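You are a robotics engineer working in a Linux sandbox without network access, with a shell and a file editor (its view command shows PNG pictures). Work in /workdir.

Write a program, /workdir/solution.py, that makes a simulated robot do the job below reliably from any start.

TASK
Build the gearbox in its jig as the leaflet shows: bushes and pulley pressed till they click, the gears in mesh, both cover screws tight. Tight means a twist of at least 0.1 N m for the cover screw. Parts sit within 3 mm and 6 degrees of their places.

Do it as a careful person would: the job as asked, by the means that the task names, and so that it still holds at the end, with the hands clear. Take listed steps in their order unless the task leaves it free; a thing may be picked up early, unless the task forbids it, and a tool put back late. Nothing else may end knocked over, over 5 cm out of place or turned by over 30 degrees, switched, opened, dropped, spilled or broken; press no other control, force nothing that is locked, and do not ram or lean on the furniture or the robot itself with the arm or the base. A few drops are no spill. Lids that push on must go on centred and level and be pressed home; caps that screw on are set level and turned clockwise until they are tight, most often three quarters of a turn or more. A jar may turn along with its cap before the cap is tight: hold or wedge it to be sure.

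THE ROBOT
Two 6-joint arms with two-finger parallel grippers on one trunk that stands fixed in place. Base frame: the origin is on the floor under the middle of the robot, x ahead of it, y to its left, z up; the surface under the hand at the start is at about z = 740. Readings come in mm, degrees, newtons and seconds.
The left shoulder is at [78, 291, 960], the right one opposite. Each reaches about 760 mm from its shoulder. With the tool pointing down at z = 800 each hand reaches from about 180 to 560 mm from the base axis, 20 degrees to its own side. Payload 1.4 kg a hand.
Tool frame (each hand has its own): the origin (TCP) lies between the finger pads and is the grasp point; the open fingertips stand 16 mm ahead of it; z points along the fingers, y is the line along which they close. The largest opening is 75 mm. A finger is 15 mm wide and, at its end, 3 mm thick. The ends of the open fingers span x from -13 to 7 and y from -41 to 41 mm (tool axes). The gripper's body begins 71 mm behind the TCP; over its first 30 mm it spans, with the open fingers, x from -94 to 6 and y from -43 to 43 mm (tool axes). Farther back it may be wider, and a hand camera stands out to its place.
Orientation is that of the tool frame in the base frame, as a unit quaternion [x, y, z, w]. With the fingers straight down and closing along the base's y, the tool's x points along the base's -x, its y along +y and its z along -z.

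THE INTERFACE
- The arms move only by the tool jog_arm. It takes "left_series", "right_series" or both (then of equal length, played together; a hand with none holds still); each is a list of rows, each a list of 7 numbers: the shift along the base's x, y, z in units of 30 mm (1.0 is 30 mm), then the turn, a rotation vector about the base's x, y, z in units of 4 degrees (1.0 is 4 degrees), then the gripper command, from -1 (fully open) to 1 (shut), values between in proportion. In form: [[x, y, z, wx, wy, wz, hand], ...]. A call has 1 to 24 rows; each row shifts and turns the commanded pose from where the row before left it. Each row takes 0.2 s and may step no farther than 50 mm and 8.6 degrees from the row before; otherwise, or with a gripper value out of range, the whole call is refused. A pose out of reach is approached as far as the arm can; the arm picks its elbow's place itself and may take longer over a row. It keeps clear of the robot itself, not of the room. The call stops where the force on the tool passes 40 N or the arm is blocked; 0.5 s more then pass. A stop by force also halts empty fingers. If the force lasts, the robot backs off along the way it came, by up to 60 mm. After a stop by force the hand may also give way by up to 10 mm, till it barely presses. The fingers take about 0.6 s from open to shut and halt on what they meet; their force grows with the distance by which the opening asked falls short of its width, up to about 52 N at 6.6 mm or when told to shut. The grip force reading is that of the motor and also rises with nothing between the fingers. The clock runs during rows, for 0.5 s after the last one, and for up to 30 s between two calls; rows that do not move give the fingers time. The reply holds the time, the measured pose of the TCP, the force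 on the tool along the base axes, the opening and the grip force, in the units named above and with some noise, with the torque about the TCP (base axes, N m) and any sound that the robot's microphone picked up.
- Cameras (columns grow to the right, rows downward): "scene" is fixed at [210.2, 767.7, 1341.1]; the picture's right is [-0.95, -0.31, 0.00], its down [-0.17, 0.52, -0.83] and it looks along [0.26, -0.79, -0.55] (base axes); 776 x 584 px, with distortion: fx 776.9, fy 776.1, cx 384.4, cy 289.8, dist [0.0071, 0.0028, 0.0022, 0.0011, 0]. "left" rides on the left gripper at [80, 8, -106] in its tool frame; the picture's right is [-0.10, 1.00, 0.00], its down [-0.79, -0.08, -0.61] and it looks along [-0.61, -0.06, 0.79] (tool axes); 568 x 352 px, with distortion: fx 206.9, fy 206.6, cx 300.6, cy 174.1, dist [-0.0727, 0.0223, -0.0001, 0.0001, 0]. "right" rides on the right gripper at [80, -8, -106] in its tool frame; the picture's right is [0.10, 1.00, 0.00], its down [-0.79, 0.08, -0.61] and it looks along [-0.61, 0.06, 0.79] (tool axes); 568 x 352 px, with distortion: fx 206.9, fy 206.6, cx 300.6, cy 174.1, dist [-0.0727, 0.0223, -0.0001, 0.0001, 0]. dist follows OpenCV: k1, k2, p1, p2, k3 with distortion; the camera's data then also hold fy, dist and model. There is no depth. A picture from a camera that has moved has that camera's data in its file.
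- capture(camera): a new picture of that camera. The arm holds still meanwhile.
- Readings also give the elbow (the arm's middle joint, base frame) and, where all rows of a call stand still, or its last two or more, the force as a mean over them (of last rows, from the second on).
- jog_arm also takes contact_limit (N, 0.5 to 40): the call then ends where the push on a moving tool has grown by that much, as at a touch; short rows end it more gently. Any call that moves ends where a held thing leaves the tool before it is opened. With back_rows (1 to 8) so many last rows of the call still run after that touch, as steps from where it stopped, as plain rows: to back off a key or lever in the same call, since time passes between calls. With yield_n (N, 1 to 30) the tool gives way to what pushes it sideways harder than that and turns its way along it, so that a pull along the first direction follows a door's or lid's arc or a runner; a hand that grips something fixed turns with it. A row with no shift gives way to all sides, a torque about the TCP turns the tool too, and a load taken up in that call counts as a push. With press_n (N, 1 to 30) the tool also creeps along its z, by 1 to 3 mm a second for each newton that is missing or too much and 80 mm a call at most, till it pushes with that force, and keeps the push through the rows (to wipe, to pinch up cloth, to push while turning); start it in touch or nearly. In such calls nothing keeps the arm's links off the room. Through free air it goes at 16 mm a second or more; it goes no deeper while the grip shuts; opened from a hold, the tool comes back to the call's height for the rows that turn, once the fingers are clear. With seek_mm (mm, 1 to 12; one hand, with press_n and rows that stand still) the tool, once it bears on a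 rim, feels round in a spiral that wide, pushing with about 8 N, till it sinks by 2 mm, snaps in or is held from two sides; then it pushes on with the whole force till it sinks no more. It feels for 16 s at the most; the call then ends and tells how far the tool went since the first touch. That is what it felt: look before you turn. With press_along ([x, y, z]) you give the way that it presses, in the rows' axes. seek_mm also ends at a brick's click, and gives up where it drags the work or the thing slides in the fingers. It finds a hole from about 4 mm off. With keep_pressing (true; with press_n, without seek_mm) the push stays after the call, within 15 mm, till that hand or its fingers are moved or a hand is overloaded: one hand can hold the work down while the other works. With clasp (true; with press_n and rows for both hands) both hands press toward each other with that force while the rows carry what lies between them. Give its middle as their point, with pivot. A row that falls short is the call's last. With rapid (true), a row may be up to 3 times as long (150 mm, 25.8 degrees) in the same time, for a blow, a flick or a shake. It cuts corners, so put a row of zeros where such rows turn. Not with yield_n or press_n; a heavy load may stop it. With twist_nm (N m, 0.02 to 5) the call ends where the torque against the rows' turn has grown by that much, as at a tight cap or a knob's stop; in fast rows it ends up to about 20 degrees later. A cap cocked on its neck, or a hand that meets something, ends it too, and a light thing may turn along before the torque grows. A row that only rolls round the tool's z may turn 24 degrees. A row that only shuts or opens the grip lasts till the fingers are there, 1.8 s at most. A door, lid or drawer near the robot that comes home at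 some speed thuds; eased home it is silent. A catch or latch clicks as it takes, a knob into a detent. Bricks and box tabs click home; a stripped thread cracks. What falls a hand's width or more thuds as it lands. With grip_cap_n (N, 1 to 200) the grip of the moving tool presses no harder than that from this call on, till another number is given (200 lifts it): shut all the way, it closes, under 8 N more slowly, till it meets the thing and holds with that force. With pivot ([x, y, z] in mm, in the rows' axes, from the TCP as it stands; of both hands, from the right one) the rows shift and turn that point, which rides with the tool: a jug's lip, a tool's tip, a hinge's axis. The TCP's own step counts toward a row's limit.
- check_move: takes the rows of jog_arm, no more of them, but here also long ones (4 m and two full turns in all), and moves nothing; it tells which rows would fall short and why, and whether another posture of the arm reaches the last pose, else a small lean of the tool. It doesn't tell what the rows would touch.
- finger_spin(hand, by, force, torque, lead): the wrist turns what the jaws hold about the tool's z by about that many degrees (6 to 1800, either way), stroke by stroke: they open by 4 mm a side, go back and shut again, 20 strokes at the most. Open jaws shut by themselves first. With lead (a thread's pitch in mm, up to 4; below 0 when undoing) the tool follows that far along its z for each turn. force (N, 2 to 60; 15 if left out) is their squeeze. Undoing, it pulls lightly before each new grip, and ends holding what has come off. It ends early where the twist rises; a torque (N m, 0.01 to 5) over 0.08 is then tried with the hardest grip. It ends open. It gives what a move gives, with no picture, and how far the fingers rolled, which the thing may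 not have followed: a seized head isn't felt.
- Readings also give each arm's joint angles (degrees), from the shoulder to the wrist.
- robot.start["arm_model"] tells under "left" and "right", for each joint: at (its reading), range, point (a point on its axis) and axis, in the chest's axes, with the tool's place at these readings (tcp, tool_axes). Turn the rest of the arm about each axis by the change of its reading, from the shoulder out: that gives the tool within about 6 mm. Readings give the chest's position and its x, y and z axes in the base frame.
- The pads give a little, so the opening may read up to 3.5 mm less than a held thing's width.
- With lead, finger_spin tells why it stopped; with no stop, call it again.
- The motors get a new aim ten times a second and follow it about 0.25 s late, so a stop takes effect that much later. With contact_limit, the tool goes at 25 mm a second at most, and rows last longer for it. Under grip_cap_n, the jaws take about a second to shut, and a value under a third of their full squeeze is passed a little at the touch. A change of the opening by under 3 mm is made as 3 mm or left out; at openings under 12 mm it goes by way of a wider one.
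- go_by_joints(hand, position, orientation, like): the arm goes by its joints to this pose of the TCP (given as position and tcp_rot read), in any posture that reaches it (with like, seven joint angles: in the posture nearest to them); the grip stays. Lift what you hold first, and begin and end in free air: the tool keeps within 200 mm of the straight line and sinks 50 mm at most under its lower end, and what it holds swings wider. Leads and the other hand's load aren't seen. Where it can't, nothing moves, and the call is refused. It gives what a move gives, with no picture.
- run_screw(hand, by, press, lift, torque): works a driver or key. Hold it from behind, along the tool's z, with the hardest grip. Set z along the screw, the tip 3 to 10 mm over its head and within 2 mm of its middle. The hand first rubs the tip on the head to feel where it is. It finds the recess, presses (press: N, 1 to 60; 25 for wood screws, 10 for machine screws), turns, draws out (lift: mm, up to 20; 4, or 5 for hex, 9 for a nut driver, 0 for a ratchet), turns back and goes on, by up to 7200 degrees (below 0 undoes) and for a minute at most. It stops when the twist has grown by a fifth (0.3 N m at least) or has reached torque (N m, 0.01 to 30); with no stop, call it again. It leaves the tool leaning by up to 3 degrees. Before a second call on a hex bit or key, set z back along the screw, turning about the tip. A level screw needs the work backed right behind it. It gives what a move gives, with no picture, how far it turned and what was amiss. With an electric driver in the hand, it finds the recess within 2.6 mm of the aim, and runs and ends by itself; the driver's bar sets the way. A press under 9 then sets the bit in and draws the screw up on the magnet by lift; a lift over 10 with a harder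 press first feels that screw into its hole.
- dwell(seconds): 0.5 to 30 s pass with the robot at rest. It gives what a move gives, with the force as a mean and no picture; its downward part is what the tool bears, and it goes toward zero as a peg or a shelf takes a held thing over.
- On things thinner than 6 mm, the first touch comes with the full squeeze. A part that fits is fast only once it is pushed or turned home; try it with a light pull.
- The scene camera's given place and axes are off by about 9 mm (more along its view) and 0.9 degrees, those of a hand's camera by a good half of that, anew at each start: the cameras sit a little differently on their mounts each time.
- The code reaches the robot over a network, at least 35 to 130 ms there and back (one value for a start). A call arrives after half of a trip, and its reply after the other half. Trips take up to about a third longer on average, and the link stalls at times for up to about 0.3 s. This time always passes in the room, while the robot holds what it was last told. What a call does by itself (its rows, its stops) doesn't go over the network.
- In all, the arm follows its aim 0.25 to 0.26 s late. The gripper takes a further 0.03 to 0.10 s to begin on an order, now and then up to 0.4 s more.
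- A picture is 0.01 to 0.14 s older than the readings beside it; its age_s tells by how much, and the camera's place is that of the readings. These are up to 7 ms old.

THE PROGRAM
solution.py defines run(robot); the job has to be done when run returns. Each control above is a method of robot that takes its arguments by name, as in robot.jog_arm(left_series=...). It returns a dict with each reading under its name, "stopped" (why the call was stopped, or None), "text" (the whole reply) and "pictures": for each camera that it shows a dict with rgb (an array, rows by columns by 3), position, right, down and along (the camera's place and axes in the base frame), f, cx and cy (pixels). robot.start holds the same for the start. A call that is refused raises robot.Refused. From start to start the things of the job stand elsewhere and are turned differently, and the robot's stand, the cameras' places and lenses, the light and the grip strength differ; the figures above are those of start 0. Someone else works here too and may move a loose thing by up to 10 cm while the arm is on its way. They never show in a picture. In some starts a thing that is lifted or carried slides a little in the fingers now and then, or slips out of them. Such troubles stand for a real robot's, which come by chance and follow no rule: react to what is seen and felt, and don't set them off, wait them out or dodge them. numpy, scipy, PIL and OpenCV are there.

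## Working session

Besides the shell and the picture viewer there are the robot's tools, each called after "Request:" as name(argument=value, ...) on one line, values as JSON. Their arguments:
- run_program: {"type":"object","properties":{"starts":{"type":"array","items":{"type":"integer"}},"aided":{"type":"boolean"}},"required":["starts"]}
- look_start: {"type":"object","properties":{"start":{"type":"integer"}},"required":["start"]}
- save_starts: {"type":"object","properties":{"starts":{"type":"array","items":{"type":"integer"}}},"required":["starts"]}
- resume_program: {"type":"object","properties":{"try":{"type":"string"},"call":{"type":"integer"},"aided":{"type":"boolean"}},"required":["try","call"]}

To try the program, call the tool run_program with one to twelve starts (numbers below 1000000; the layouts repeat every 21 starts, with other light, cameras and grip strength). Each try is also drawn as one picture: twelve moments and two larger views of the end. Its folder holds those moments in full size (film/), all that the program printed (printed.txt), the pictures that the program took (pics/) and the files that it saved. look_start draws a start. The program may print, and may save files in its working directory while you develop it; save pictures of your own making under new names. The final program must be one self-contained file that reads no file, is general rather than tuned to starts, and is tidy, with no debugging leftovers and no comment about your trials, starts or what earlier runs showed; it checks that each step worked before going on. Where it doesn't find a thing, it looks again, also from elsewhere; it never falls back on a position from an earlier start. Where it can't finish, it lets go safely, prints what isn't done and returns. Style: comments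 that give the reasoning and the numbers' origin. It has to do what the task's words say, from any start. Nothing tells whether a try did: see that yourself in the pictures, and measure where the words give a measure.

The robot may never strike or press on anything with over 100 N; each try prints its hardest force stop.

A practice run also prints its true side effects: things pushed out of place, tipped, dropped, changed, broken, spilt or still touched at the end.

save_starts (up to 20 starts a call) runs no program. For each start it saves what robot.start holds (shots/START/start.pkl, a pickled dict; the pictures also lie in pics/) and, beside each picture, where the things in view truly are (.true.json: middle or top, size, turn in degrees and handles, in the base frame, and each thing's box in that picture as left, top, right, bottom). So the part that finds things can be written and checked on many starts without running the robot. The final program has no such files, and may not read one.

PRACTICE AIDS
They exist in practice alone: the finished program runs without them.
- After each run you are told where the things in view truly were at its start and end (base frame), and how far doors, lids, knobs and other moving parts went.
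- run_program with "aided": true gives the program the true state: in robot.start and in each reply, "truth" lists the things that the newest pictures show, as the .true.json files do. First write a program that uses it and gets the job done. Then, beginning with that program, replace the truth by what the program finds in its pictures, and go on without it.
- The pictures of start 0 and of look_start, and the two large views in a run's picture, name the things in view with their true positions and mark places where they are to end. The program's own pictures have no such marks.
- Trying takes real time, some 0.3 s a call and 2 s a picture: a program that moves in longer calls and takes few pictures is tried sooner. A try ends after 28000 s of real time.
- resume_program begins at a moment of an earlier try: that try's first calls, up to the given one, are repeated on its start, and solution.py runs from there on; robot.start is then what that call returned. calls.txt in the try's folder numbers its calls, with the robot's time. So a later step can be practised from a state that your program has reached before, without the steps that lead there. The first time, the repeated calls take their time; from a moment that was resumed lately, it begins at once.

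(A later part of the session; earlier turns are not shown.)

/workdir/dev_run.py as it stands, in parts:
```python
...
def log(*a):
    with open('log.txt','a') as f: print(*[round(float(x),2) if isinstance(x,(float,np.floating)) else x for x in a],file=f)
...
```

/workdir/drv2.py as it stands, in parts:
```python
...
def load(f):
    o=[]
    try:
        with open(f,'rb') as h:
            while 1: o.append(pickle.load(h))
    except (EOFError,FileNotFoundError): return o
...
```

```bash
cd /workdir; grep -vE "^(look|hover|back out|entry)" runs/035_start2/log.txt | cut -c1-200 | head -70; cat src/j_plan.py
```

```text
jig [600. -22. 740.] 530 635 #0 t0 cpu1
leaflet 161.5 3.5 -1.0
found 
  stepped shaft true [ 430. -210.  774.] tilt 0 yaw -90.0 | err [0. 0. 0.] lean 0.0 
  short shaft true [ 465. -210.  767.] tilt 0 yaw -90.0 | err [0. 0. 0.] lean 0.0 
  black shaft true [ 500. -210.  777.] tilt 0 yaw -90.0 | err [0. 0. 0.] lean 0.0 
  driver true [ 649. -160.  797.] tilt 1 yaw -90.0 | err [1.  0.  0.8] lean 0.0 
  case true [448. 194. 753.] tilt 0 yaw -90.0 | err [ 0.  -0.7 -0. ] lean 0.0 
  blue gear true [ 473. -137.  748.] tilt 0 yaw -116.0 | err [0.6 0.4 0.5] lean 0.0 
  cream gear true [445.  45. 753.] tilt 0 yaw 90.0 | err [-0.4 -0.   0. ] lean 0.0 
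  pulley true [700. 230. 747.] tilt 0 yaw -84.0 | err [0.1 0.  0. ] lean 0.0 
  spacer true [436. -51. 744.] tilt 0 yaw -8.0 | err [-0.3  0.6  0.5] lean 0.0 
  pinion true [391. -44. 753.] tilt 0 yaw 154.0 | err [-0.9  0.5  0. ] lean 0.0 
  bush true [663.  99. 747.] tilt 0 yaw -3.0 | err [ 0.4  0.1 -0. ] lean 0.0 
  bush true [ 709. -114.  747.] tilt 0 yaw -154.0 | err [ 0.8 -0.2 -0. ] lean 0.0 
  bush true [383. 195. 747.] tilt 0 yaw -176.0 | err [-0.5 -0.5  0. ] lean 0.0 
  screw true [ 386. -250.  744.] tilt 84 yaw 77.0 | err [-1.4 -1.1 -0.3] lean 85.0 
  screw true [507. -60. 744.] tilt 84 yaw -116.0 | err [ 0.6 -1.3 -0.3] lean 85.0 
  cover true [624. 222. 751.] tilt 0 yaw -94.0 | err [0.4 1.7 0.5] lean 0.0
===== rake bush [-42.4  42.4   0. ] #66 t116 cpu19
===== driver r y10 p50 at[ 653. -173.  828.] room11.7 least0.2 -> r y20 p50 at[ 713. -129.  824.] room30.0 least1.0 #66 t116 cpu19
at grasp [ 0.2 -0.3  0.7  0.2 -0.  -0.3]
opening 25.8 28.0
in hand driver 0.64 [-0.2 -0.2  0.4  0.1 -0.1 -0.1] 25.8 true [ 649. -160.  837.] tilt 1 yaw -90.0 | err [1.2 0.7 0.2] lean 0.4
in hand driver 0.75 [-0.1 -0.2  0.   0.1  0.1 -0.2] 25.8 true [ 711. -115.  821.] tilt 1 yaw -81.0 | err [0.8 0.6 0.5] lean 0.2
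locate bush 0.76 [-0.5 -0.  -0.1 -0.  -0.  -0. ] 27
in hand driver 0.74 [-0.3 -0.3  0.3  0.2 -0.2 -0.2] 25.8 true [ 710. -115.  812.] tilt 1 yaw -81.0 | err [ 0.2 -0.   0.7] lean 0.2
hooked -0.84 [ 4.  -2.7  0.5]
===== aside driver r y10 p50 at[ 652. -173.  827.] room10.1 least0.2 #87 t154 cpu20
SLID 5 0.54 0.22
in hand driver 0.65 [-1.3  0.3  0.7 -0.  -0.5  0.1] 25.6 true [ 648. -159.  837.] tilt 3 yaw -94.0 | err [ 1.5  0.3 -1.2] lean 0.8
in hand driver 0.75 [-1.8  0.3  0.4 -0.  -0.3  0.1] 25.6 true [ 647. -160.  829.] tilt 2 yaw -94.0 | err [1.  0.4 0.1] lean 0.7
try 0 [-0.4 -0.1] [ 0.2  0.4 24.6]
early bush [676.9 -83.9 739.9] True
===== bush r y13 p45 at[670. -85. 762.] room12.6 least0.6 -> r y20 p45 at[ 389. -144.  762.] room12.7 least0.4 #99 t170 cpu24
locate bush 0.77 [ 3.4 -3.3  0.   0.   0.   0. ] 458
locate bush 0.96 [-0.1 -0.1 -0.2 -0.   0.   0. ] 431
locate bush 0.86 [-0.7 -0.4 -0.1 -0.   0.  -0. ] 518
at grasp [-0.3 -0.1 -0.3 -0.  -0.   0. ]
opening 13.6 14.1
in hand bush 0.8 [-0.3  0.1 -0.  -0.   0.3  0. ] 13.6 true [670. -75. 764.] tilt 0 yaw -142.0 | err [-0.5 -0.4 -0. ] lean 0.7
in hand bush 0.82 [-0.4  0.1 -0.1 -0.   0.2  0. ] 13.6 true [ 383. -134.  760.] tilt 0 yaw -135.0 | err [-0.9 -0.   0.9] lean 0.4
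in hand bush 0.81 [-0.3  0.1  0.  -0.   0.1  0. ] 13.6 true [ 384. -133.  752.] tilt 0 yaw -135.0 | err [-0.7  0.4 -0.1] lean 0.3
FAILED no hand can take the cover #121 t205 cpu36
FAILED no hand can take the cover #123 t218 cpu42
FAILED no hand can take the cover #124 t218 cpu49
FAILED no hand can take the cover #125 t218 cpu55
FAILED no hand can take the cover #126 t218 cpu61
FAILED no hand can take the cover #127 t218 cpu68
FAILED no hand can take the cover #128 t218 cpu74
END calls 131 pics 54 t 260.0 cpu 74.46 MB 357
from i_survey import *
# ---------------------------------------------------------------- choosing grasps

# For each part: the width where it is held, and how far above its foot the fingers end, as a rule and at most.
HOLDS = {"case": (59.0, 11.0, 14), "cover": (59.0, 6.0, 14), "bush": (14.1, 7.3, 10), "stepped shaft": (8.0, 32.0, 38),
         "short shaft": (8.0, 30.0, 36), "black shaft": (8.0, 34.0, 50), "cream gear": (20.5, 12.0, 19),
         "pinion": (13.5, 12.0, 20), "spacer": (14.0, 2.0, 5), "blue gear": (16.2, 9.0, 12.5), "pulley": (32.0, 1.5, 9),
         "screw": (9.6, 1.2, 2.5), "driver": (28.0, 70.0, 76)}
PITCHES = range(-50, 61, 5)


def tool_over(point, yaw, pitch):
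    """The tool's pose at which the fingers reach down to `point`, the pads' ends right above it."""
    R = tool_axes(yaw, pitch)
    # A fingertip's two corners are rounded by 3 mm about these points.
    lowest = min(R[2] @ corner for corner in ((4, 0, 13), (-3.8, 0, 13))) - 3
    middle = R @ (np.interp(pitch, (-45, -15, 0, 15, 45), (-8, -2.5, 0, 1.5, 2.5)), 0, 12)
    return pose(np.asarray(point) - [middle[0], middle[1], lowest], R)


class Grip:
    """A way to hold a part: the tool's pose in the part's frame, the width between the pads, the gap
    beside each pad as the hand comes down, and a cost for what makes it less sure than the best.
    Where the hand comes down at another pose, `askew`, the part swivels into line as the fingers shut."""

    def __init__(self, T, width, cost, slack=5.0, askew=None):
        self.T, self.width, self.cost, self.slack = T, width, cost, slack
        self.approach = T if askew is None else askew


@functools.cache
def grips(name, makeshift=False):
    """The ways to hold a part. Makeshift ones only serve to fetch it out of a tight or far place."""
    # The finger's edges slope evenly, and the camera sees best, at a pitch of about 15 degrees.
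    slant = lambda pitch: ((pitch - 15) / 35) ** 2
    if name in ("case", "cover"):
        across = [Grip(tool_over((x, 0, height), 0, pitch), 59.0, slant(pitch) / 2 + (x / 30) ** 2 + extra)
                  for pitch in PITCHES for x in range(-60, 61, 15)
                  for height, extra in ((HOLDS[name][1], 0), (14, 1))[:2 if pitch > 45 else 1]]
        by_end_wall = [Grip(tool_over((65 * end, 0, 11), 90, pitch), 14.0, 2 + slant(pitch)) for pitch in PITCHES for end in (-1, 1)]
        return across + by_end_wall if name == "case" else across
    variants = [(0, 0, 5)] + makeshift * [(0, 0, 2.5), (-4, 0, 2.5), (4, 0, 2.5), (0, 1, 2.5), (-4, 1, 2.5), (4, 1, 2.5)]
    width, height, highest = HOLDS[name]
    found = []
    for pitch, (aside, high, slack) in itertools.product(PITCHES, variants):
        cost = slant(pitch) + abs(aside) / 2 + 2 * high + (5 - slack) / 2
        if name == "screw":
            # Standing a screw up adds 85 degrees to the pitch, so it is best taken at -30. One that lies
            # badly can be fetched by its two ends, or by its shank, which needs room to swivel.
            cost = (cost if makeshift else ((pitch + 30) / 12) ** 2) / 2
            over = lambda along, above, yaw: inverse(lying(0, 0, 0)) @ tool_over((along, 0, TABLE + above), yaw, pitch)
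            found += [Grip(over(31.5 + aside / 2, (height, highest)[high], yaw), width, cost, slack) for yaw in (0, 180)]
            if makeshift and not aside and not high:
                found += [Grip(over(16.7, 0.8, yaw), 33.4, cost + 2, slack) for yaw in (90, 270)]
            if makeshift and slack == 5:
                found += [Grip(over(13, 0.8, yaw), 4.8, cost + 2 + abs(skew) / 30, 3.5 + 20 * abs(np.sin(np.radians(skew))),
                               over(13, 0.8, yaw + skew)) for yaw in (0, 180) for skew in (-58, -44, -30, -15, 0, 15, 30, 44, 58)]
        elif pitch >= -25:
            found.append(Grip(tool_over((aside, 0, (height, highest)[high]), 0, pitch), width, cost, slack))
    return found


def likenesses(name, T):
    """The poses in which a part at T looks the same and can be held in the same way."""
    step = 180 if name in ("case", "cover") else 360 if lean(T) > 45 else 10
    return np.array([T @ upright(0, 0, 0, yaw) for yaw in range(0, 360, step)])


class Stop:
    """A pose at which a hand takes or leaves a part, coming straight down by `rise` mm."""

    def __init__(self, planner, arm, part_T, grip, taking, rise, least):
        self.part, self.things, self.arm, self.part_T, self.grip = planner.part, planner.things, arm, part_T, grip
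        self.T, self.taking, self.rise, self.least = part_T @ (grip.approach if taking else grip.T), taking, rise, least
        self.opening = min(75, grip.width + 2 * (grip.slack if taking else 3))

    def room(self):
        space = Space(self.arm, self.opening, self.things)
        # The fingertips come close to whatever the part stands on, so the lowest pose counts less.
        room = space.room(self.T)
        room = room + 8 if room > 0 else -1
        for height in (5, *np.arange(15, self.rise + 6, 12)) if room > 0 else ():
            room = min(room, space.room(shifted(self.T, height * UP)))
        return room

    def hidden(self):
        """Whether something stands between the hand's camera and the part."""
        eye, middle = apply(self.T, self.arm.calibration.mount[:3, 3]) + 7 * UP, apply(self.part_T, self.part.middle)
        return cast(eye, unit(middle - eye)[None], self.things)[0][0] < norm(middle - eye)

    def has_way_out(self):
        space = Space(self.arm, self.opening, self.things, apply(inverse(self.grip.T), self.part.skin))
        return space.way_out(shifted(self.T, self.rise * UP)) is not None

    @property
    def cost(self):
        return np.inf if self.room < 1.0 else self.least + 6 / self.room + 1.5 * (self.taking and self.hidden)


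def strain(arm, T, rise):
    """How awkward tool poses are for the arm: a nearly stretched arm is unsteady, and a wrist far
    round leaves no room to correct."""
    both = np.array([T, T])
    both[1, :, 2, 3] += rise
    joints, spare = joints_for(arm.side, inverse(arm.calibration.base) @ both)
    joints = joints - arm.calibration.values[0]
    spare = np.minimum(spare + 1.5, np.minimum(joints - LOWEST, HIGHEST - joints).min(-1)).min(0)
    return np.where(spare < 2, np.inf, 12 / np.maximum(spare, 2) + (joints[0, :, 4] / 70) ** 2 + (joints[0, :, 5] / 130) ** 2)


def cheapest(candidates):
    """The best of some stops, without working out the room of those that can't win."""
    best, lowest = None, np.inf
    for stop in candidates:
        if stop.least + 0.8 >= lowest:
            break
        if stop.cost < lowest and stop.has_way_out:
            best, lowest = stop, stop.cost
    return best


class Planner:
    """Works out how to bring one part to its place: in one go, or by way of a rest on the bench,
    where it is taken again with another grip or by the other hand."""

    def __init__(self, cell, part, things=None):
        self.cell, self.part, self.known = cell, part, {}
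        self.things = [thing for thing in things or cell.things if thing is not part]

    def stops(self, arm, grip, T, rise=None):
        """The reachable stops, the least awkward first, for leaving the part at T from `rise` mm above,
        or else for taking it there."""
        key = arm.side, id(grip), T.tobytes(), rise
            poses, taking = likenesses(self.part.name, T), rise is None
            rise = self.part.lift if taking else rise
            tools = poses @ (grip.approach if taking else grip.T)
            least = strain(arm, tools, rise)
            for other, tried in self.part.attempts if taking else ():
                least += 3 * (other is arm) * (np.abs(tools - tried)[:, :3, :3].max((1, 2)) < 0.25)
            self.known[key] = [Stop(self, arm, poses[n], grip, taking, rise, least[n]) for n in np.argsort(least) if least[n] < np.inf]

    def ways_to_take(self, T, makeshift=True):
        """The stops at which the part can be taken at T, one for each arm and grip, roughly the best first."""
        choices = [self.stops(arm, grip, T) for arm in self.cell.arms.values() for grip in grips(self.part.name, makeshift)]
        return filter(None, map(cheapest, sorted(filter(None, choices), key=lambda stops: stops[0].grip.cost + stops[0].least)))

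    def cost_to_take(self):
        return min((stop.grip.cost + stop.cost for stop in itertools.islice(self.ways_to_take(self.part.T), 12)), default=np.inf)

    def leg(self, start, goal, rise, limit=np.inf, ways=None):
        """The best way to take the part at `start` and leave it at `goal`: its cost and the two stops.
        `ways` may list the pairs of an arm and a grip to choose from."""
        pairs = []
        for arm, grip in itertools.product(self.cell.arms.values(), grips(self.part.name)) if ways is None else ways:
            picks = self.stops(arm, grip, start)
            places = picks and self.stops(arm, grip, goal, rise)
            if places:
                pairs.append((grip.cost + picks[0].least + places[0].least, grip, picks, places))
        best = limit, None, None
        for least, grip, picks, places in sorted(pairs, key=lambda pair: pair[0]):
            if least + 1.5 >= best[0]:
                break
            place = cheapest(places)
            pick = place and cheapest(picks)
            if pick and grip.cost + pick.cost + place.cost < best[0]:
                best = grip.cost + pick.cost + place.cost, pick, place
        return best

    def rests(self):
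        """Free places on the bench for the part, those with most room and nearest to an arm first."""
        name, jig = self.part.name, self.cell.jig
        spots = jig + np.array(list(itertools.product(range(-205, 60, 15), range(-165, 290, 15), [0])))
        others = [thing for thing in self.things if thing.name != "bench"]
        room = np.min([gap_to(spots + 5 * UP, thing, 90) for thing in others], axis=0)
        out = np.min([norm((spots - base)[:, :2]) for base in BASES.values()], axis=0)
        rank, chosen = np.maximum(np.abs(out - 390), 40) / 4 - np.minimum(room, 70), []
        for n in np.argsort(rank):
            if room[n] > min(self.part.reach, 30) + 12 and all(norm(spots[n] - other) > 50 for other in chosen):
                chosen.append(spots[n])
        for spot in chosen[:14]:
            for yaw in range(0, 360, 30) if name == "screw" else range(0, 180, 15) if name in ("case", "cover") else [0]:
                T = lying(*(spot - 20 * circle(np.radians(yaw)))[:2], yaw) if name == "screw" else upright(*spot, yaw)
                skin = apply(T, self.part.skin)
                if (skin[:, :2] > jig[:2] - [225, 900]).all() and skin[:, 1].max() < jig[1] + 300 \
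                        and min(gap_to(skin, thing).min() for thing in others) > 10:
                    yield T

    def to_rest(self, goal, rise, limit=np.inf, later=None):
        """The two stops of a carry to a rest from which `goal` is reached at a cost under `limit`.
        `later` is the planner for the bench as it will be by then."""
        best, ways = (None, None), [(stop.arm, stop.grip) for stop in itertools.islice(self.ways_to_take(self.part.T), 60)]
        for rest in self.rests() if ways else ():
            onward = (later or self).leg(rest, goal, rise, limit - 2)
            if onward[1]:
                cost, pick, place = self.leg(self.part.T, rest, 15, limit - onward[0], ways)
                if pick:
                    limit, best = cost + onward[0], (pick, place)
        return best

    def first_leg(self, goal, rise):
        """The two stops of the first carry toward `goal`, if there is one, and whether that ends at the goal."""
        cost, pick, place = self.leg(self.part.T, goal, rise)
        # A rest on the way costs time and one more grasp, and a shaft won't stand on the bench.
        if cost > 10 and self.part.name not in RACK:
            detour = self.to_rest(goal, rise, cost - 6)
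            if detour[0]:
                return *detour, False
        return pick, place, True

    def raking(self, driver, hook):
        """How to drag the part, with the driver's tip set down at the point `hook`, to where it is easily taken:
        the stops at which the driver is taken and set down, and the way of the drag."""
        others, ends = [thing for thing in self.things if thing.name not in ("bench", "driver")], []
        skin = apply(self.part.T, self.part.skin)
        for way in circle(np.radians(np.arange(0, 360, 15))):
            for length in range(10, 141, 10):
                if min(gap_to(skin + length * way, thing).min() for thing in others) < 3 + length / 25:
                    break
                pick = length % 20 == 0 and next(self.ways_to_take(shifted(self.part.T, length * way), False), None)
                if pick:
                    ends.append((pick.cost + 20 / pick.room + length / 40, length * way))
        tool = Planner(self.cell, driver, self.things)
        for _, drag in sorted(ends, key=lambda end: end[0]):
            for pick in tool.ways_to_take(driver.T, False):
                for place in tool.stops(pick.arm, pick.grip, pose(hook), self.part.high[2] + 10)[:8]:
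                    end = Stop(tool, pick.arm, shifted(place.part_T, drag), pick.grip, False, place.rise, 0)
                    if strain(pick.arm, end.T[None], end.rise)[0] < np.inf and min(place.room, end.room) > 12:
                        return pick, place, drag
        raise Failed(f"no hand can take the {self.part.name}")
```

```bash
cd /workdir; ls runs | grep -E "^03[02]"; sed -n 1,140p ex17.py; for d in runs/032_start*; do echo "## $d"; grep -nE "measure screw|^(A|B|drv|tw|curve|torque)" $d/log.txt | cut -c1-180 | sed -n '1,3p'; done
```

```text
030_start4
030_start5
030_start6
030_start8
032_start0
032_start1
032_start10
032_start14
032_start19
032_start29
032_start3
032_start4
032_start5
032_start8
from dev_run import *
import l_job,f_world,j_plan,i_survey
N=int(os.getcwd().split('start')[-1]) if 'start' in os.getcwd() else 0
L=l_job.LEAFLET;L[:]=[L[0],L[11],L[12+(N%21 in(8,17,13,14))]]
WITH_A=N%21 in(8,14,5,19,3)
TIP=5
SHAPES['driver']=lambda:[Round(0,5,.8,STEEL,2.9),Round(5,46.5,2.9,STEEL),Round(46.5,51,8,RED,11.7),Round(51,61,11.7,RED,10.7),Round(61,71,10.7,RED,14),Round(71,97,14,RED),Round(97,106.5,14,RED,10)]
HOLDS['driver']=(28.0,69.0,75);MASSES['driver']=0.04
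class X(Dev):
    def fetch_early(s,step): pass
    def yaw(s,screw):
        ts=[t for t in s.robot.truth or [] if t['name']=='cover screw' and norm(np.array(t['centre'])+s.off-screw.centre)<10]
        return ts[0]['yaw'] if ts else None
    def state(s,arm,about):
        d=joints_for(arm.side,arm.command)[0]-arm.joints-arm.bias(arm.joints)
        return dict(d=d,joints=arm.joints.copy(),T=arm.T.copy(),force=arm.force,torque=arm.torque,opening=arm.opening,grip=arm.reply[arm.side+'_grasp_force'],tz=arm.torque[2]+np.cross(arm.at-about,arm.force)[2]/1000,stopped=arm.reply['stopped'])
    def tighten(self, screw, seat):
        arm, pitch, yaws = self.strokes(screw)
        at = lambda height, yaw: tool_over(np.r_[seat[:2, 3], COVER_TOP + height], yaw, pitch)
        self.make_room(arm);self.travel(arm, at(20, yaws[0]), 18)
        proud,last=6.2,None
        for number in range(40):
            if number % 4 == 0 or proud < 1.6:
                self.measure(screw, self.look(arm), shifted(seat, max(proud, 0) * UP));y=self.yaw(screw)
                if proud<1 and last is not None and y is not None and (last-y)%360<(yaws[0]-yaws[-1])-25: break
                if not WITH_A and proud<.75: break
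                last=y
            height = max(proud - 1, 0.3)
            made = self.stroke(arm, [at(height, yaws[0])] + [at(height - (1 if proud > 5 else 0.3), yaw) for yaw in yaws], screw, proud < 2)
            if made: proud -= made[0]
            elif proud<1: last=None
        screw.T=seat
        if WITH_A: self.A(arm,screw,seat)
        arm.line(shifted(arm.T,15*UP),30)
        self.B(screw,seat)
    def A(self,arm,screw,seat):
        g=np.random.default_rng(N);head=np.r_[seat[:2,3],COVER_TOP];radial=heading(head-BASES[arm.side])
        P=lambda h,yaw,p,dx: upright(*head,yaw)@tool_over((dx,0,h),0,p)
        space=Space(arm,18,self.obstacles(screw));ways=[]
        for p in (0,15,30,45):
            for y0 in (15,45,-15,75,-45):
                Ts=np.array([P(2,radial+y0-a,p,0) for a in(0,15,30)])
                if strain(arm,Ts,10).max()<4 and min(space.room(shifted(T,UP)) for T in Ts)>1.5: ways.append((p,radial+y0));break
        log('ways',ways);g.shuffle(ways)
        t0=self.robot.t;per=230/len(ways)
        for k,(p,y0) in enumerate(ways):
            arm.line(shifted(arm.T,8*UP),30,learn=.3);arm.line(P(10,y0,p,0),60,learn=.3)
            tests=[(dx,F,0) for dx in(-2.5,0,2.5) for F in(1.5,5)]+[(0,3,tw) for tw in(.08,.11,.15)];tests=[tests[i] for _ in range(3) for i in g.permutation(len(tests))]
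            for dx,F,tw in tests:
                if self.robot.t>t0+per*(k+1): break
                self.look(arm);y=self.yaw(screw)
                arm.settle(P(2,y0,p,dx),.8,1.2,3);arm.line(P(0,y0,p,dx),8);arm.push(F,rows=2)
                arm.jog([],0,rest=4);a=self.state(arm,head);h=step_between(P(0,y0,p,dx),arm.T)[2]
                arm.follow([arm.calibration.joints_for(P(min(h,.5),y0-t,p,dx))[0] for t in(3.5,7.5,15,22.5,30)],bearing=F,**(dict(twist_nm=tw) if tw else {}));b=self.state(arm,head)
                arm.set_opening(18)
                arm.follow([arm.calibration.joints_for(P(3,y0-t,p,dx))[0] for t in np.linspace(-step_between(a['T'],arm.T)[5],0,5)],learn=.2)
                with open('tests.pkl','ab') as f: pickle.dump(dict(side=arm.side,p=p,y0=y0,dx=dx,F=F,tw=tw,a=a,b=b,before=y,head=head,A=P(0,y0,p,0),B=P(0,y0-30,p,0)),f)
                if 'crack' in ' '.join(arm.heard): log('CRACK');return
        self.look(arm);log('final yaw A',self.yaw(screw))
    def B(self,screw,seat):
        head=np.r_[seat[:2,3],COVER_TOP+3.3];RACK['driver']=(60,-150,TIP);home=pose(self.jig+RACK['driver'])
        del self.fixtures['driver'];driver=Part('driver',home);driver.lift=40;self.parts.append(driver)
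        planner,best=Planner(self,driver),(np.inf,)
        for arm,grip in itertools.product(self.arms.values(),grips('driver')):
            pick=cheapest(planner.stops(arm,grip,home))
            if not pick: continue
            yaws=heading(head-BASES[arm.side])+np.arange(90,-91,-6);poses=np.array([upright(*head,y)@grip.T for y in yaws]);space=Space(arm,28,self.obstacles(screw,driver))
            costs=[c if c<np.inf and space.room(T)>6 else np.inf for c,T in zip(strain(arm,poses,20),poses)]
            for first,count in itertools.product(range(len(yaws)),range(11,26,2)):
                if first+count<=len(yaws):
                    best=min(best,(pick.cost+grip.cost/2+max(costs[first:first+count])+60/(count-1),arm,pick,yaws[first:first+count]),key=lambda b:b[0])
        cost,arm,pick,yaws=best;log('driver plan',cost,self.describe(pick),yaws[[0,-1]])
        self.take(driver,pick)
        G=lambda y,d=(0,0,0): upright(*(head+d),y)
        y0=yaws[0];mid=yaws[len(yaws)//2]
        flat=G(mid,(-15,-np.sign(head[1]-self.jig[1])*17,-3.3))
        self.travel(arm,shifted(flat@inverse(arm.held_at),25*UP));self.hover(arm,flat,9)
        hs=[self.lower(arm,flat,h,8) for h in(5,2,-1,-4,-7)];log('touch cover',np.array(hs),arm.held.at-flat[:3,3],arm.force)
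        self.picture(arm.side);log('pic',self.robot.pics);more=hs[-1]+.5 if hs[-1]>-4.5 else self.lower(arm,flat,-12,8)+.5
        self.lower(arm,flat,more+14,20,learn=.3);log('longer by',more);head=head+more*UP
        self.lower(arm,G(y0),10,40,learn=.3);self.hover(arm,G(y0),4)
        found=[]
        for d in ((0,0),(1.6,0),(-1.6,0),(0,1.6),(0,-1.6)):
            aim=G(y0,(*d,0));self.lower(arm,aim,3.5,learn=.2);arm.settle(shifted(aim@inverse(arm.held_at),3*UP),.5,1.2,3);before=arm.held.at-head
            self.lower(arm,aim,-4,10);arm.push(3,arm.held_at[:3,3],2);at=arm.held.at-head;log('probe',d,before,'->',at,arm.force);found.append(at)
            self.lower(arm,aim,3.5,20)
        low=min(f[2] for f in found);spot=np.mean([f for f in found if f[2]<low+.8],axis=0)*[1,1,0]
        for stroke in range(5):
            F=(10,10,14,18,22)[stroke];aim=G(y0,spot)
            self.lower(arm,aim,4,50,learn=.2);self.hover(arm,aim,3);self.lower(arm,aim,low,10);arm.push(F,arm.held_at[:3,3],3);tip=arm.held.at.copy();log('stroke',stroke,F,tip-head,arm.force)
            z=tip[2]
            for y in yaws:
                z=min(z,arm.held.at[2]);T=upright(*tip[:2],z,y)@inverse(arm.held_at)
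                j=arm.calibration.joints_for(T)[0];last=arm.joints
                lead=np.clip(2*(j-last),-arm.DRAG,arm.DRAG)
                arm.jog([forward(arm.side,j+lead+arm.bias(j)+arm.bend(j,F,arm.held_at[:3,3]))[0]]);st=self.state(arm,head);tipnow=arm.held.at-head
                self.picture(arm.side);ty=self.yaw(screw)
                with open('drive.pkl','ab') as f: pickle.dump(dict(side=arm.side,stroke=stroke,F=F,y=y,st=st,yaw=ty,head=head,tip=tipnow,pic=self.robot.pics),f)
                log('  y%.0f'%(y0-y),'screw',ty,tipnow,'tz %.2f d6 %.2f'%(st['tz'],st['d'][5]),arm.force)
                if st['stopped'] or norm(tipnow[:2]-spot[:2])>5: break
            self.lower(arm,arm.held.T,8,20,learn=.2);self.look(arm);log('after stroke',self.yaw(screw),arm.heard)
            if 'crack' in ' '.join(arm.heard): break
        self.lower(arm,arm.held.T,15,30,learn=.2)
        pick.rise=42;self.hold_over(pick);self.thread(arm,pick.part_T,31.8-TIP+more,4);log('down',self.lower(arm,pick.part_T,-2,20));self.let_go(arm,pick.part_T,45);self.look(arm)
    def leave(s): pass
def run(robot):
    Spy.cap=1200
    j=X(Spy(robot))
    try: j.build()
    except Exception: log(traceback.format_exc());print('EXC')
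    log('END calls',j.robot.n,'t',j.robot.t)
## runs/032_start0
78:measure screw 0.49 [-0.  -0.  -0.8  0.2 -0.1 -0. ] true [540. 105. 792.] tilt 0 yaw 144.0 | err [-0.  -0.1 -0.9] lean 0.2
80:measure screw 0.82 [ 0.1 -0.1  0.2  0.   0.1 -0. ] true [540. 105. 792.] tilt 0 yaw 144.0 | err [ 0.1 -0.1  0. ] lean 0.1
85:measure screw 0.57 [ 0.1 -0.1  0.3  0.3  0.3  0. ] true [540. 105. 791.] tilt 0 yaw -154.0 | err [ 0.2 -0.2  0.4] lean 0.4
## runs/032_start1
102:measure screw 0.53 [-0.1  0.1  0.2 -0.4 -0.3 -0. ] true [590.  55. 792.] tilt 0 yaw -163.0 | err [-0.2  0.3  0.1] lean 0.5
104:measure screw 0.53 [ 0.1 -0.2 -1.1  0.4  0.1  0. ] true [590.  55. 792.] tilt 0 yaw -163.0 | err [ 0.1 -0.3 -1.3] lean 0.4
109:measure screw 0.32 [-0.   0.   0.7 -0.   0.   0. ] true [590.  55. 791.] tilt 0 yaw -79.0 | err [0.  0.  0.8] lean 0.0
## runs/032_start10
102:measure screw 0.56 [-0.  -0.1  0.1  0.2 -0.1  0. ] true [590. -45. 792.] tilt 0 yaw 138.0 | err [-0.1 -0.1 -0. ] lean 0.2
104:measure screw 0.69 [ 0.1 -0.   0.2  0.1  0.   0. ] true [590. -45. 792.] tilt 0 yaw 138.0 | err [ 0.1 -0.   0.1] lean 0.1
110:measure screw 0.09 [-0.   0.  -0.6 -0.  -0.  -0. ] true [590. -45. 791.] tilt 0 yaw -129.0 | err [-0.   0.  -0.5] lean 0.0
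## runs/032_start14
## runs/032_start19
94:measure screw 0.71 [ 0.   0.   0.6 -0.1 -0.1 -0. ] true [490. 105. 792.] tilt 0 yaw -153.0 | err [-0.   0.   0.4] lean 0.1
96:measure screw 0.68 [-0.1  0.   0.7 -0.2 -0.2  0. ] true [490. 105. 792.] tilt 0 yaw -153.0 | err [-0.1  0.1  0.5] lean 0.3
101:measure screw 0.67 [ 0.  -0.   0.6  0.1  0.2  0. ] true [490. 105. 790.] tilt 0 yaw -90.0 | err [ 0.1 -0.   0.6] lean 0.2
## runs/032_start29
66:measure screw 0.49 [ 0.  -0.1 -0.7  0.3  0.2 -0. ] true [ 490. -125.  792.] tilt 0 yaw 174.0 | err [ 0.1 -0.2 -0.9] lean 0.3
68:measure screw 0.68 [ 0.   0.   0.5 -0.1  0.2  0. ] true [ 490. -125.  792.] tilt 0 yaw 174.0 | err [0.1 0.  0.3] lean 0.2
73:measure screw 0.53 [0.  0.  0.5 0.  0.  0. ] true [ 490. -125.  790.] tilt 0 yaw -66.0 | err [0.  0.  0.7] lean 0.0
## runs/032_start3
63:measure screw 0.72 [ 0.   0.1 -0.2 -0.2  0.   0. ] true [540. 155. 792.] tilt 0 yaw 101.0 | err [ 0.   0.1 -0.4] lean 0.2
65:measure screw 0.77 [ 0.  -0.   0.2 -0.1 -0.2 -0. ] true [540. 155. 792.] tilt 0 yaw 101.0 | err [-0.  0.  0.] lean 0.2
70:measure screw 0.64 [-0.2  0.1  0.3 -0.3 -0.4  0. ] true [540. 155. 790.] tilt 0 yaw 156.0 | err [-0.3  0.2  0.3] lean 0.5
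## runs/032_start4
74:measure screw 0.26 [ 0.1 -0.1 -0.8  0.1  0.1  0. ] true [490. 155. 792.] tilt 0 yaw 116.0 | err [ 0.1 -0.1 -1. ] lean 0.2
75:measure screw 0.57 [-0.   0.   0.7 -0.2 -0.2 -0. ] true [490. 155. 792.] tilt 0 yaw 116.0 | err [-0.1  0.1  0.6] lean 0.3
77:measure screw 0.77 [-0.  -0.   0.5 -0.2 -0.2  0. ] true [490. 155. 792.] tilt 0 yaw 116.0 | err [-0.1  0.   0.4] lean 0.3
## runs/032_start5
93:measure screw 0.47 [-0.1 -0.1 -0.4  0.1 -0.1 -0. ] true [487.  58. 793.] tilt 0 yaw 166.0 | err [ 2.9 -3.1 -1.5] lean 0.2
95:measure screw 0.08 [-0.   0.   0.7 -0.  -0.   0. ] true [487.  58. 793.] tilt 0 yaw 166.0 | err [ 3.  -3.  -0.4] lean 0.0
100:measure screw 0.84 [-0.   0.   0.8 -0.1 -0.1  0. ] true [490.  55. 791.] tilt 0 yaw 55.0 | err [-0.1  0.   0.4] lean 0.1
## runs/032_start8
```

```bash
cd /workdir; cat > seat.py <<'EOF'
import pickle,re,glob,numpy as np
for d in sorted(glob.glob('runs/032_start*')):
    try: f=open(d+'/drive.pkl','rb')
    except: continue
    rows=[]
    while True:
        try: rows.append(pickle.load(f))
        except EOFError: break
    ys=[float(m.group(2)) for m in re.finditer(r'measure screw.*true \[.*? (\d+)\.\] tilt \S+ yaw (\S+)',open(d+'/log.txt').read())]
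    y0=ys[0]
    print(d,'y0',y0,'last measured',(y0-ys[-1])%360)
    print('  ',' '.join('%d:%.2f'%((y0-r['yaw'])%360,r['st']['tz']) if r['yaw'] is not None else '-' for r in rows[:40]))
EOF
python3 seat.py
```

```text
runs/032_start0 y0 144.0 last measured 185.0
   185:-0.03 185:0.08 185:0.07 185:0.06 185:0.02 184:0.08 184:0.11 188:0.31 194:0.32 200:0.44 204:0.50 209:0.51 209:0.03 209:0.07 209:0.06 209:0.05 209:0.04 209:0.04 209:0.09 209:0.06 209:0.05 209:0.03 209:-0.07 209:0.00 209:0.04
runs/032_start1 y0 -163.0 last measured 181.0
   181:-0.02 181:0.08 181:0.06 181:0.10 181:0.05 181:0.04 181:0.06 181:0.08 181:0.07 181:0.07 180:0.01 180:0.01 180:0.13 180:0.09 180:0.07 180:0.10 180:0.01 180:0.07 180:0.01 180:-0.02
runs/032_start10 y0 138.0 last measured 175.0
   174:-0.05 175:0.07 175:0.06 175:0.04 175:0.07 175:0.10 175:0.07 175:0.11 175:0.11 175:0.02 176:0.08 176:0.11 176:0.07 176:0.13 176:0.09 176:0.07 176:0.03 176:0.01 176:0.10 176:0.06 174:0.07 174:0.16 177:0.13 183:0.12 188:0.24 194:0.26 199:0.31 205:0.36 211:0.45 216:0.50 222:0.52 228:0.64 234:0.66 240:0.76 239:0.03 239:0.07 239:-0.01
runs/032_start19 y0 -153.0 last measured 172.0
   172:-0.01 172:0.03 172:0.04 172:0.09 172:0.02 172:-0.03 172:0.07 172:0.05 172:-0.08 172:0.05 172:0.24 177:0.29 180:0.42 181:0.93 116:0.04 122:0.03 128:0.03 134:0.07 140:-0.00 147:0.09 152:0.12 155:0.09 156:0.12 161:0.14 167:0.21 173:0.30 179:0.34 181:0.97 115:-0.03 121:0.03 127:0.06 133:0.09 139:0.09 145:0.13 151:0.09 155:0.07 115:-0.01 114:-0.03
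runs/032_start29 y0 174.0 last measured 190.0
   231:0.00 231:0.03 231:0.02 231:0.03 231:0.04 231:0.04 231:0.01 231:-0.06 231:0.07 231:0.52 235:0.82 240:0.88 245:0.97 251:1.05 256:1.10 262:1.20 267:1.23 271:0.85 271:0.67 271:0.67 271:0.62 271:1.13 271:0.71 271:0.02 271:0.02 271:0.06 271:0.06 271:0.00 271:0.05 271:0.06 271:0.66 271:0.58 271:0.38 271:0.55 271:0.84 272:1.25 277:1.31 281:1.13 281:1.14 281:0.44
runs/032_start3 y0 101.0 last measured 140.0
   172:-0.02 172:0.02 172:0.05 172:0.06 172:0.03 172:0.06 172:0.04 172:0.06 172:0.09 172:0.06 172:0.08 172:0.08 172:0.03 172:0.05 172:0.04 172:0.01 172:0.07 172:0.05 172:0.05 172:0.08 172:0.08 172:0.05 172:0.02 172:0.02 172:0.10 172:0.06 172:0.11 172:0.06 172:0.01 172:0.06 172:0.06 172:0.07 172:0.05 172:0.05 172:0.08 172:0.05 172:0.01 172:0.06 172:0.03 172:0.06
runs/032_start4 y0 116.0 last measured 183.0
   183:0.01 183:0.01 183:0.01 183:0.07 183:0.11 183:0.10 183:0.08 183:0.07 183:0.03 183:0.06 183:0.04 182:-0.04 182:0.03 183:0.16 188:0.25 194:0.37 200:0.45 205:0.47 211:0.54 217:0.56 219:0.64 225:0.77 230:0.84 236:0.91 241:1.01 241:-0.02 241:0.06 241:0.05 241:0.06 241:-0.01 241:0.07 241:0.06 241:0.11 241:0.11 241:0.80 245:0.76 246:0.95 251:1.02 257:1.16 262:1.26
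runs/032_start5 y0 166.0 last measured 219.0
   265:-0.04 265:0.09 265:0.06 265:0.12 265:0.09 265:-0.02 265:0.04 266:0.68 271:0.81 277:0.74 282:0.99 287:1.00 292:0.71 294:0.97 297:0.90 297:0.74 297:0.44 297:0.84 297:0.88 297:1.02 297:0.24 297:0.40 297:0.76 297:0.69 297:-0.08 297:-0.01 297:0.08
```

```bash
cd /workdir; ls runs/035_start7 | head; sed -n 722,726p runs/035_start7/calls.txt | cut -c1-400; grep -E "^stroke " runs/035_start7/log.txt | tail -12; for s in 7 20 8 13 9 11 16 17 3 10 15; do echo -n "$s: "; grep -E "^stroke " runs/035_start$s/log.txt | sed -n 5,12p | sed -E 's/.*\] ([0-9.]+) \[.*/\1/' | tr '\n' ' '; echo; done; cat src/g_arm.py
```

```text
calls.txt
film
film.png
log.pkl
log.txt
pics
printed.txt
solution.py
722 1048.4 s jog_arm
723 1049.3 s jog_arm
724 1050.1 s jog_arm
725 1051.2 s jog_arm
726 1052.8 s jog_arm
stroke [1.1 0.6 0.8] 9.2 [-0.4 -0.3 -0.1  0.2  0.1  0.1] 104 twist 0.15
stroke [ 0.4 -1.1 -0.6] 9.0 [-0.3 -0.2 -0.4  0.5 -0.2  0.1] 34 free 0.21
stroke [-0.2  1.5 -0.1] 9.0 [-0.3 -0.3 -0.1  0.4 -0.1  0.1] 34 free 0.21
stroke [ 0.1  0.6 -1.2] 9.0 [-0.3 -0.4  0.   0.3 -0.1  0. ] 34 free 0.21
stroke [ 0.1  0.6 -0.3] 9.0 [-0.3 -0.4 -0.   0.3 -0.2  0. ] 34 free 0.18
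stroke [ 0.8 -0.2 -0.1] 9.0 [-0.3 -0.4  0.1  0.2 -0.2  0. ] 34 free 0.18
stroke [-1.4 -0.8 -0.7] 9.0 [-0.3 -0.3  0.1  0.2 -0.2 -0. ] 34 free 0.18
stroke [ 0.7  0.4 -0.1] 9.0 [-0.3 -0.4  0.2  0.2 -0.2 -0. ] 31 twist 0.15
stroke [-1.9 -0.7 -0.2] 9.0 [-0.3 -0.6  0.4  0.3 -0.3 -0.2] 34 free 0.15
stroke [-1.2  0.1 -0.5] 9.0 [-0.3 -0.5  0.2  0.5 -0.3 -0.2] 34 free 0.15
stroke [-0.9 -1.3 -0.4] 9.0 [-0.1 -0.5 -0.1  0.7 -0.4 -0.3] 34 free 0.14
stroke [-0.7  0.7 -0.9] 9.0 [-0.1 -0.5 -0.   0.7 -0.4 -0.2] 33 twist 0.14
7: 9.4 9.4 18.5 9.7 9.4 9.4 9.7 9.4 
20: 9.4 9.4 9.4 9.4 9.4 9.4 9.4 9.4 
8: 9.5 9.5 9.5 9.5 9.5 9.5 9.5 9.5 
13: 9.6 9.1 9.4 9.4 9.4 9.4 9.6 9.6 
9: 9.7 9.3 9.3 9.7 9.3 9.3 9.5 9.3 
11: 9.6 9.4 9.4 9.6 9.4 9.4 9.6 9.4 
16: 9.2 9.4 9.4 9.4 9.4 9.4 9.4 9.4 
17: 9.5 9.5 9.5 9.5 9.5 9.5 9.5 9.0 
3: 9.5 9.4 9.4 9.4 9.4 9.4 9.2 9.2 
10: 9.4 9.4 9.4 9.4 9.4 9.4 9.4 9.4 
15: 9.4 9.4 9.4 9.4 9.4 9.4 9.4 9.4 
from b_kin import *
from f_world import *
# ---------------------------------------------------------------- the arms

def weight_torque(points, axes, weights):
    """Torque in N m on each joint from weights, each given as (joints that carry it, where, kg)."""
    torque = np.zeros(6)
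    for carried_by, at, mass in weights:
        arm = at - points[:carried_by]
        torque[:carried_by] += 9.81e-3 * mass * (arm[:, 0] * axes[:carried_by, 1] - arm[:, 1] * axes[:carried_by, 0])
    return torque


class Calibration:
    """What lies between one arm's readings and its true pose, learnt from its camera's pictures.

    The rows are: joint offsets, sag per N m of weight, play in the gears, a nudge of the arm's base
    and a nudge of the camera on its mount. Sag, play and the base's tilt are what this make of arm
    measures on average; the spreads are how much one arm differs from the next. All is measured
    from the jig, so the base's nudge also takes up the error of the jig's first sighting."""

    USUAL = np.array([[0, 0.6, 0, 0, 0, 0], [0, 0.04, 0.04, 0.4, 0.85, 0], [0.11, 0.02, 0, 0, 0.06, 0.02],
                      [0, 0, 0, 0, -1.05, 0], [0, 0, 0, 0, 0, 0]])
    SPREAD = np.array([[0.8, 0.8, 0.9, 3, 2.2, 2.8], [1e-3, 0.02, 0.04, 0.1, 0.3, 1e-3], [0.03, 0.01, 0.02, 0.02, 0.03, 0.02],
                       [20, 18, 5, 0.3, 0.45, 0.5], [4, 4, 5.5, 0.45, 0.45, 0.45]])
    # What stays unexplained from picture to picture, and between a finger's outline and its model.
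    SCATTER = np.diag([0.45, 0.45, 0.3, 0.06, 0.06, 0.09]) ** 2
    FINGER_SCATTER = np.diag([0.3, 0.3, 0.3, 0.3, 0.3, 0.3]) ** 2

    def __init__(self, side):
        self.side, self.values = side, self.USUAL.copy()
        self.covariance = np.diag(self.SPREAD.ravel() ** 2)
        self.sightings, self.finger_sightings = [], []
        self.load = np.zeros(3), 0.0                # its middle in the tool frame, and its mass

    @property
    def base(self):
        return pose(BASES[self.side] + self.values[3, :3], turn(self.values[3, 3:])) @ pose(-BASES[self.side])

    @property
    def mount(self):
        return nudged(camera_mount(self.side), self.values[4])

    def bends(self, joints, play):
        """The three causes of a joint's error, each per unit of its value."""
        T, points, axes = forward(self.side, joints)
        # Rough masses of upper arm, forearm, wrist and gripper, and what the gripper carries.
        weights = [(2, (points[1] + points[2]) / 2, 1.5), (3, (points[2] + points[3]) / 2, 1.0),
                   (4, (points[3] + points[4]) / 2, 0.4), (6, apply(T, (-36, 0, -106)), 1.0),
                   (6, apply(T, self.load[0]), self.load[1])]
        return np.array([np.ones(6), weight_torque(points, axes, weights), -play])

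    def tool(self, joints, play):
        return self.base @ forward(self.side, joints + np.sum(self.values[:3] * self.bends(joints, play), 0))[0]

    def joints_for(self, T):
        """The joint readings at which the tool truly has the pose T, and their degrees to spare."""
        joints, spare = joints_for(self.side, inverse(self.base) @ T)
        joints = joints - np.sum(self.values[:3] * self.bends(joints, np.zeros(6)), 0)
        return joints, min(spare + 1.5, spare_at(joints))

    def camera(self, joints, play, bends=None):
        """The camera's true pose and its change with each of the thirty values."""
        bends = self.bends(joints, play) if bends is None else bends
        T, points, axes = forward(self.side, joints + np.sum(self.values[:3] * bends, 0))
        base = self.base
        T, points, axes = base @ T, apply(base, points), axes @ base[:3, :3].T
        camera = T @ self.mount
        by_joint = np.c_[np.radians(np.cross(axes, camera[:3, 3] - points)), axes].T
        by_base = np.eye(6)
        by_base[:3, 3:] = np.radians(np.cross(np.eye(3), camera[:3, 3] - points[0])).T
        return camera, np.hstack([by_joint * b for b in bends] + [by_base, np.kron(np.eye(2), T[:3, :3])])

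    def expect(self, joints, play):
        """Where the camera should be, with the covariance of that."""
        camera, slopes = self.camera(joints, play)
        return camera, slopes @ self.covariance @ slopes.T + self.SCATTER

    def saw_bench(self, joints, play, T, stiffness, pull):
        soften = np.linalg.inv(np.eye(6) + stiffness @ self.SCATTER)
        self.sightings.append((joints, self.bends(joints, play), T, soften @ stiffness, soften @ pull))
        # The first pictures are the most varied, the last ones are nearest to the work in hand.
        self.sightings = self.sightings[:24] + self.sightings[24:][-50:]
        self.solve()

    def saw_fingers(self, T, stiffness, pull):
        soften = np.linalg.inv(np.eye(6) + stiffness @ self.FINGER_SCATTER)
        self.finger_sightings.append((T, soften @ stiffness, soften @ pull))
        self.solve()

    def solve(self):
        for _ in range(3 if len(self.sightings) < 12 else 1):
            normal = np.diag(self.SPREAD.ravel() ** -2.0)
            wish = normal @ (self.USUAL - self.values).ravel()
            terms = [(*self.camera(joints, None, bends), *rest) for joints, bends, *rest in self.sightings]
            terms += [(self.mount, np.eye(30)[24:], *seen) for seen in self.finger_sightings]
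            for expected, slopes, T, stiffness, pull in terms:
                miss = step_between(expected, T)
                weight = 1.0 if len(self.sightings) < 8 else 1 / np.sqrt(1 + miss @ stiffness @ miss / 20)
                normal = normal + weight * slopes.T @ stiffness @ slopes
                wish = wish + weight * slopes.T @ (stiffness @ miss + pull)
            self.covariance = np.linalg.inv(normal)
            self.values = self.values + (self.covariance @ wish).reshape(5, 6)


class Arm:
    """One arm: its readings, its true pose, and moves given as true poses."""

    # Degrees by which friction holds each joint behind its command, measured in free air.
    DRAG = np.array([0.13, 0.4, 0.25, 0.3, 0.28, 0.22])
    # N m for each degree that a joint is held off its command, measured by pressing on the bench.
    STIFFNESS = np.radians([80.0, 80, 80, 10, 10, 10])

    def __init__(self, robot, side):
        self.robot, self.side = robot, side
        self.calibration = Calibration(side)
        self.joints, self.play, self.droop = None, np.zeros(6), np.zeros(6)
        self.held, self.held_at, self.taken_at = None, None, None
        self.heard, self.adrift = [], False
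        self.note(robot.start)
        self.command, self.grip = self.read.copy(), 1 - min(self.opening, 75) / 37.5

    def note(self, reply):
        self.reply = reply
        reading = lambda name: reply[f"{self.side}_{name}"]
        self.read = pose(reading("position"), Rotation.from_quat(reading("tcp_rot")).as_matrix())
        self.opening, self.force = reading("opening"), np.array(reply.get(f"{self.side}_mean force", reading("force")))
        self.torque = np.array(reading("ft_torque"))
        self.heard += [line[6:].strip() for line in reply.get("text", "").splitlines() if line.startswith("heard:")]
        joints = joints_for(self.side, self.read)[0]
        if self.joints is not None:
            self.play = np.clip(self.play + (joints - self.joints) / 0.15, -1, 1)
        self.joints = joints
        self.place(self.calibration.tool(self.joints, self.play))

    def carry(self, part, held_at=None):
        self.held, self.held_at, self.taken_at = part, held_at, held_at
        self.calibration.load = (apply(held_at, part.middle), MASSES.get(part.name, 0.0)) if part else (np.zeros(3), 0.0)

    def has_slid(self, down):
        self.carry(self.held, inverse(self.T) @ shifted(self.T @ self.held_at, -down * UP))
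        self.place(self.T)

    def loss(self):
        part = self.held
        self.carry(None)
        return Lost(part, "slipped out of the fingers")

    def place(self, T):
        self.T = T
        if self.held:
            self.held.T = self.T @ self.held_at

    @property
    def at(self):
        return self.T[:3, 3]

    def jog(self, commands, opening=None, rest=0, **options):
        """Send commanded poses, one row each unless it is too long. Gives the last reply."""
        if opening is not None:
            self.grip = 1 - np.clip(opening, 0, 75) / 37.5
        steps, last = [], self.command
        for T in commands:
            step = step_between(last, T)
            count = int(np.ceil(max(norm(step[:3]) / 45, norm(step[3:]) / 8, 1)))
            steps, last = steps + [step / count] * count, T
        steps += [np.zeros(6)] * rest
        for first in range(0, len(steps), 24):
            batch = steps[first:first + 24]
            rows = [[*map(float, step / [30, 30, 30, 4, 4, 4]), float(self.grip)] for step in batch]
            reply = self.robot.jog_arm(**{f"{self.side}_series": rows}, **options)
            self.note(reply)
            for step in batch:
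                self.command = nudged(self.command, step)
            if reply["stopped"] or "out of reach" in reply["text"]:
                self.command, self.adrift = self.read.copy(), True
                if self.held and "left the tool" in reply["text"]:
                    raise self.loss()
                break
        return reply

    def bias(self, joints):
        """How far the command has to lie from the joints for them to stay where they are."""
        T, points, axes = forward(self.side, joints)
        middle, mass = self.calibration.load
        return self.droop - weight_torque(points, axes, [(6, apply(T, middle), mass)]) / self.STIFFNESS

    def bend(self, joints, force, at=(0, 0, 12)):
        """How far the soft joints' command has to lie from them for the tool's point `at` to bear down with a force.
        A plain overshoot would push some 30 degrees aslant."""
        T, points, axes = forward(self.side, joints)
        return np.sum(np.cross(apply(T, at) - points, -force * UP) * axes, axis=1) / 1000 / self.STIFFNESS

    def follow(self, path, learn=0.0, bearing=0.0, **options):
        """Run along a row of joint angles, each command led by the joints' drag and droop. A tool that is
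        `bearing` down with some force keeps doing so.

        In free air, the share `learn` of the miss at the end is put down to droop. After a stop,
        though, the robot has changed its command, and the whole miss tells by how much."""
        commands, last = [], self.joints
        lead = joints_for(self.side, self.command)[0] - last - self.bias(last) - self.bend(last, bearing)
        for joints in path:
            lead = np.clip(lead + 2 * (joints - last), -self.DRAG, self.DRAG)
            commands.append(forward(self.side, joints + lead + self.bias(joints) + self.bend(joints, bearing))[0])
            last = joints
        reply = self.jog(commands, **options)
        if learn and not reply["stopped"]:
            if self.adrift or np.abs(last - self.joints).max() > 2.5:
                self.command, self.adrift = forward(self.side, self.joints + lead + self.bias(self.joints))[0], False
            else:
                # Droop stays within about a degree. What goes beyond is the robot's own count of the command, which drifts.
                wanted = self.droop + learn * (last - self.joints)
                self.droop = np.clip(wanted, -1.2, 1.2)
                if (wanted != self.droop).any():
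                    self.command = forward(self.side, joints_for(self.side, self.command)[0] - wanted + self.droop)[0]
        return reply

    def line(self, T, speed=60.0, **options):
        """Go straight to the true pose T at about `speed` mm a second, slower at both ends."""
        step = step_between(self.T, T)
        rows = max(norm(step[:3]), 3 * norm(step[3:]), 0.1) / (0.2 * speed)
        offset = self.joints - self.calibration.joints_for(self.T)[0]
        shares = eased(rows) if speed > 15 else np.linspace(0, 1, int(np.ceil(rows)) + 1)[1:]
        return self.follow([self.calibration.joints_for(nudged(self.T, step * share))[0] + offset * (1 - share)
                            for share in shares], **options)

    def settle(self, T, within=0.6, upward=1.0, tries=4):
        """Creep to T in free air till the miss is `within` mm sideways and `upward` mm in height."""
        for _ in range(tries):
            miss = step_between(self.T, T)
            if norm(miss[:2]) < within and abs(miss[2]) < upward and norm(miss[3:]) < 0.8:
                return
            self.line(T, 10 if norm(miss[:3]) < 6 else 40, learn=0.4)

    def push(self, force, at=(0, 0, 12), rows=3, and_back=False):
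        """Bear down with the tool's point `at` on what is under it."""
        start, bend = joints_for(self.side, self.command)[0], self.bend(self.joints, force, at)
        shares = np.linspace(0, 1, rows + 1)
        shares = np.r_[shares[1:], 1, shares[-2::-1] if and_back else []]
        return self.jog([forward(self.side, start + bend * share)[0] for share in shares])

    def set_opening(self, opening, **options):
        return self.jog([], opening, rest=3, **options)


def eased(rows):
    """Shares of a way that would take `rows` rows at full speed, starting and ending gently."""
    speeds = np.r_[0.4, 0.8, np.ones(max(0, int(np.ceil(rows - 2.4)))), 0.7, 0.35, 0.15]
    return np.cumsum(speeds) / speeds.sum()
```

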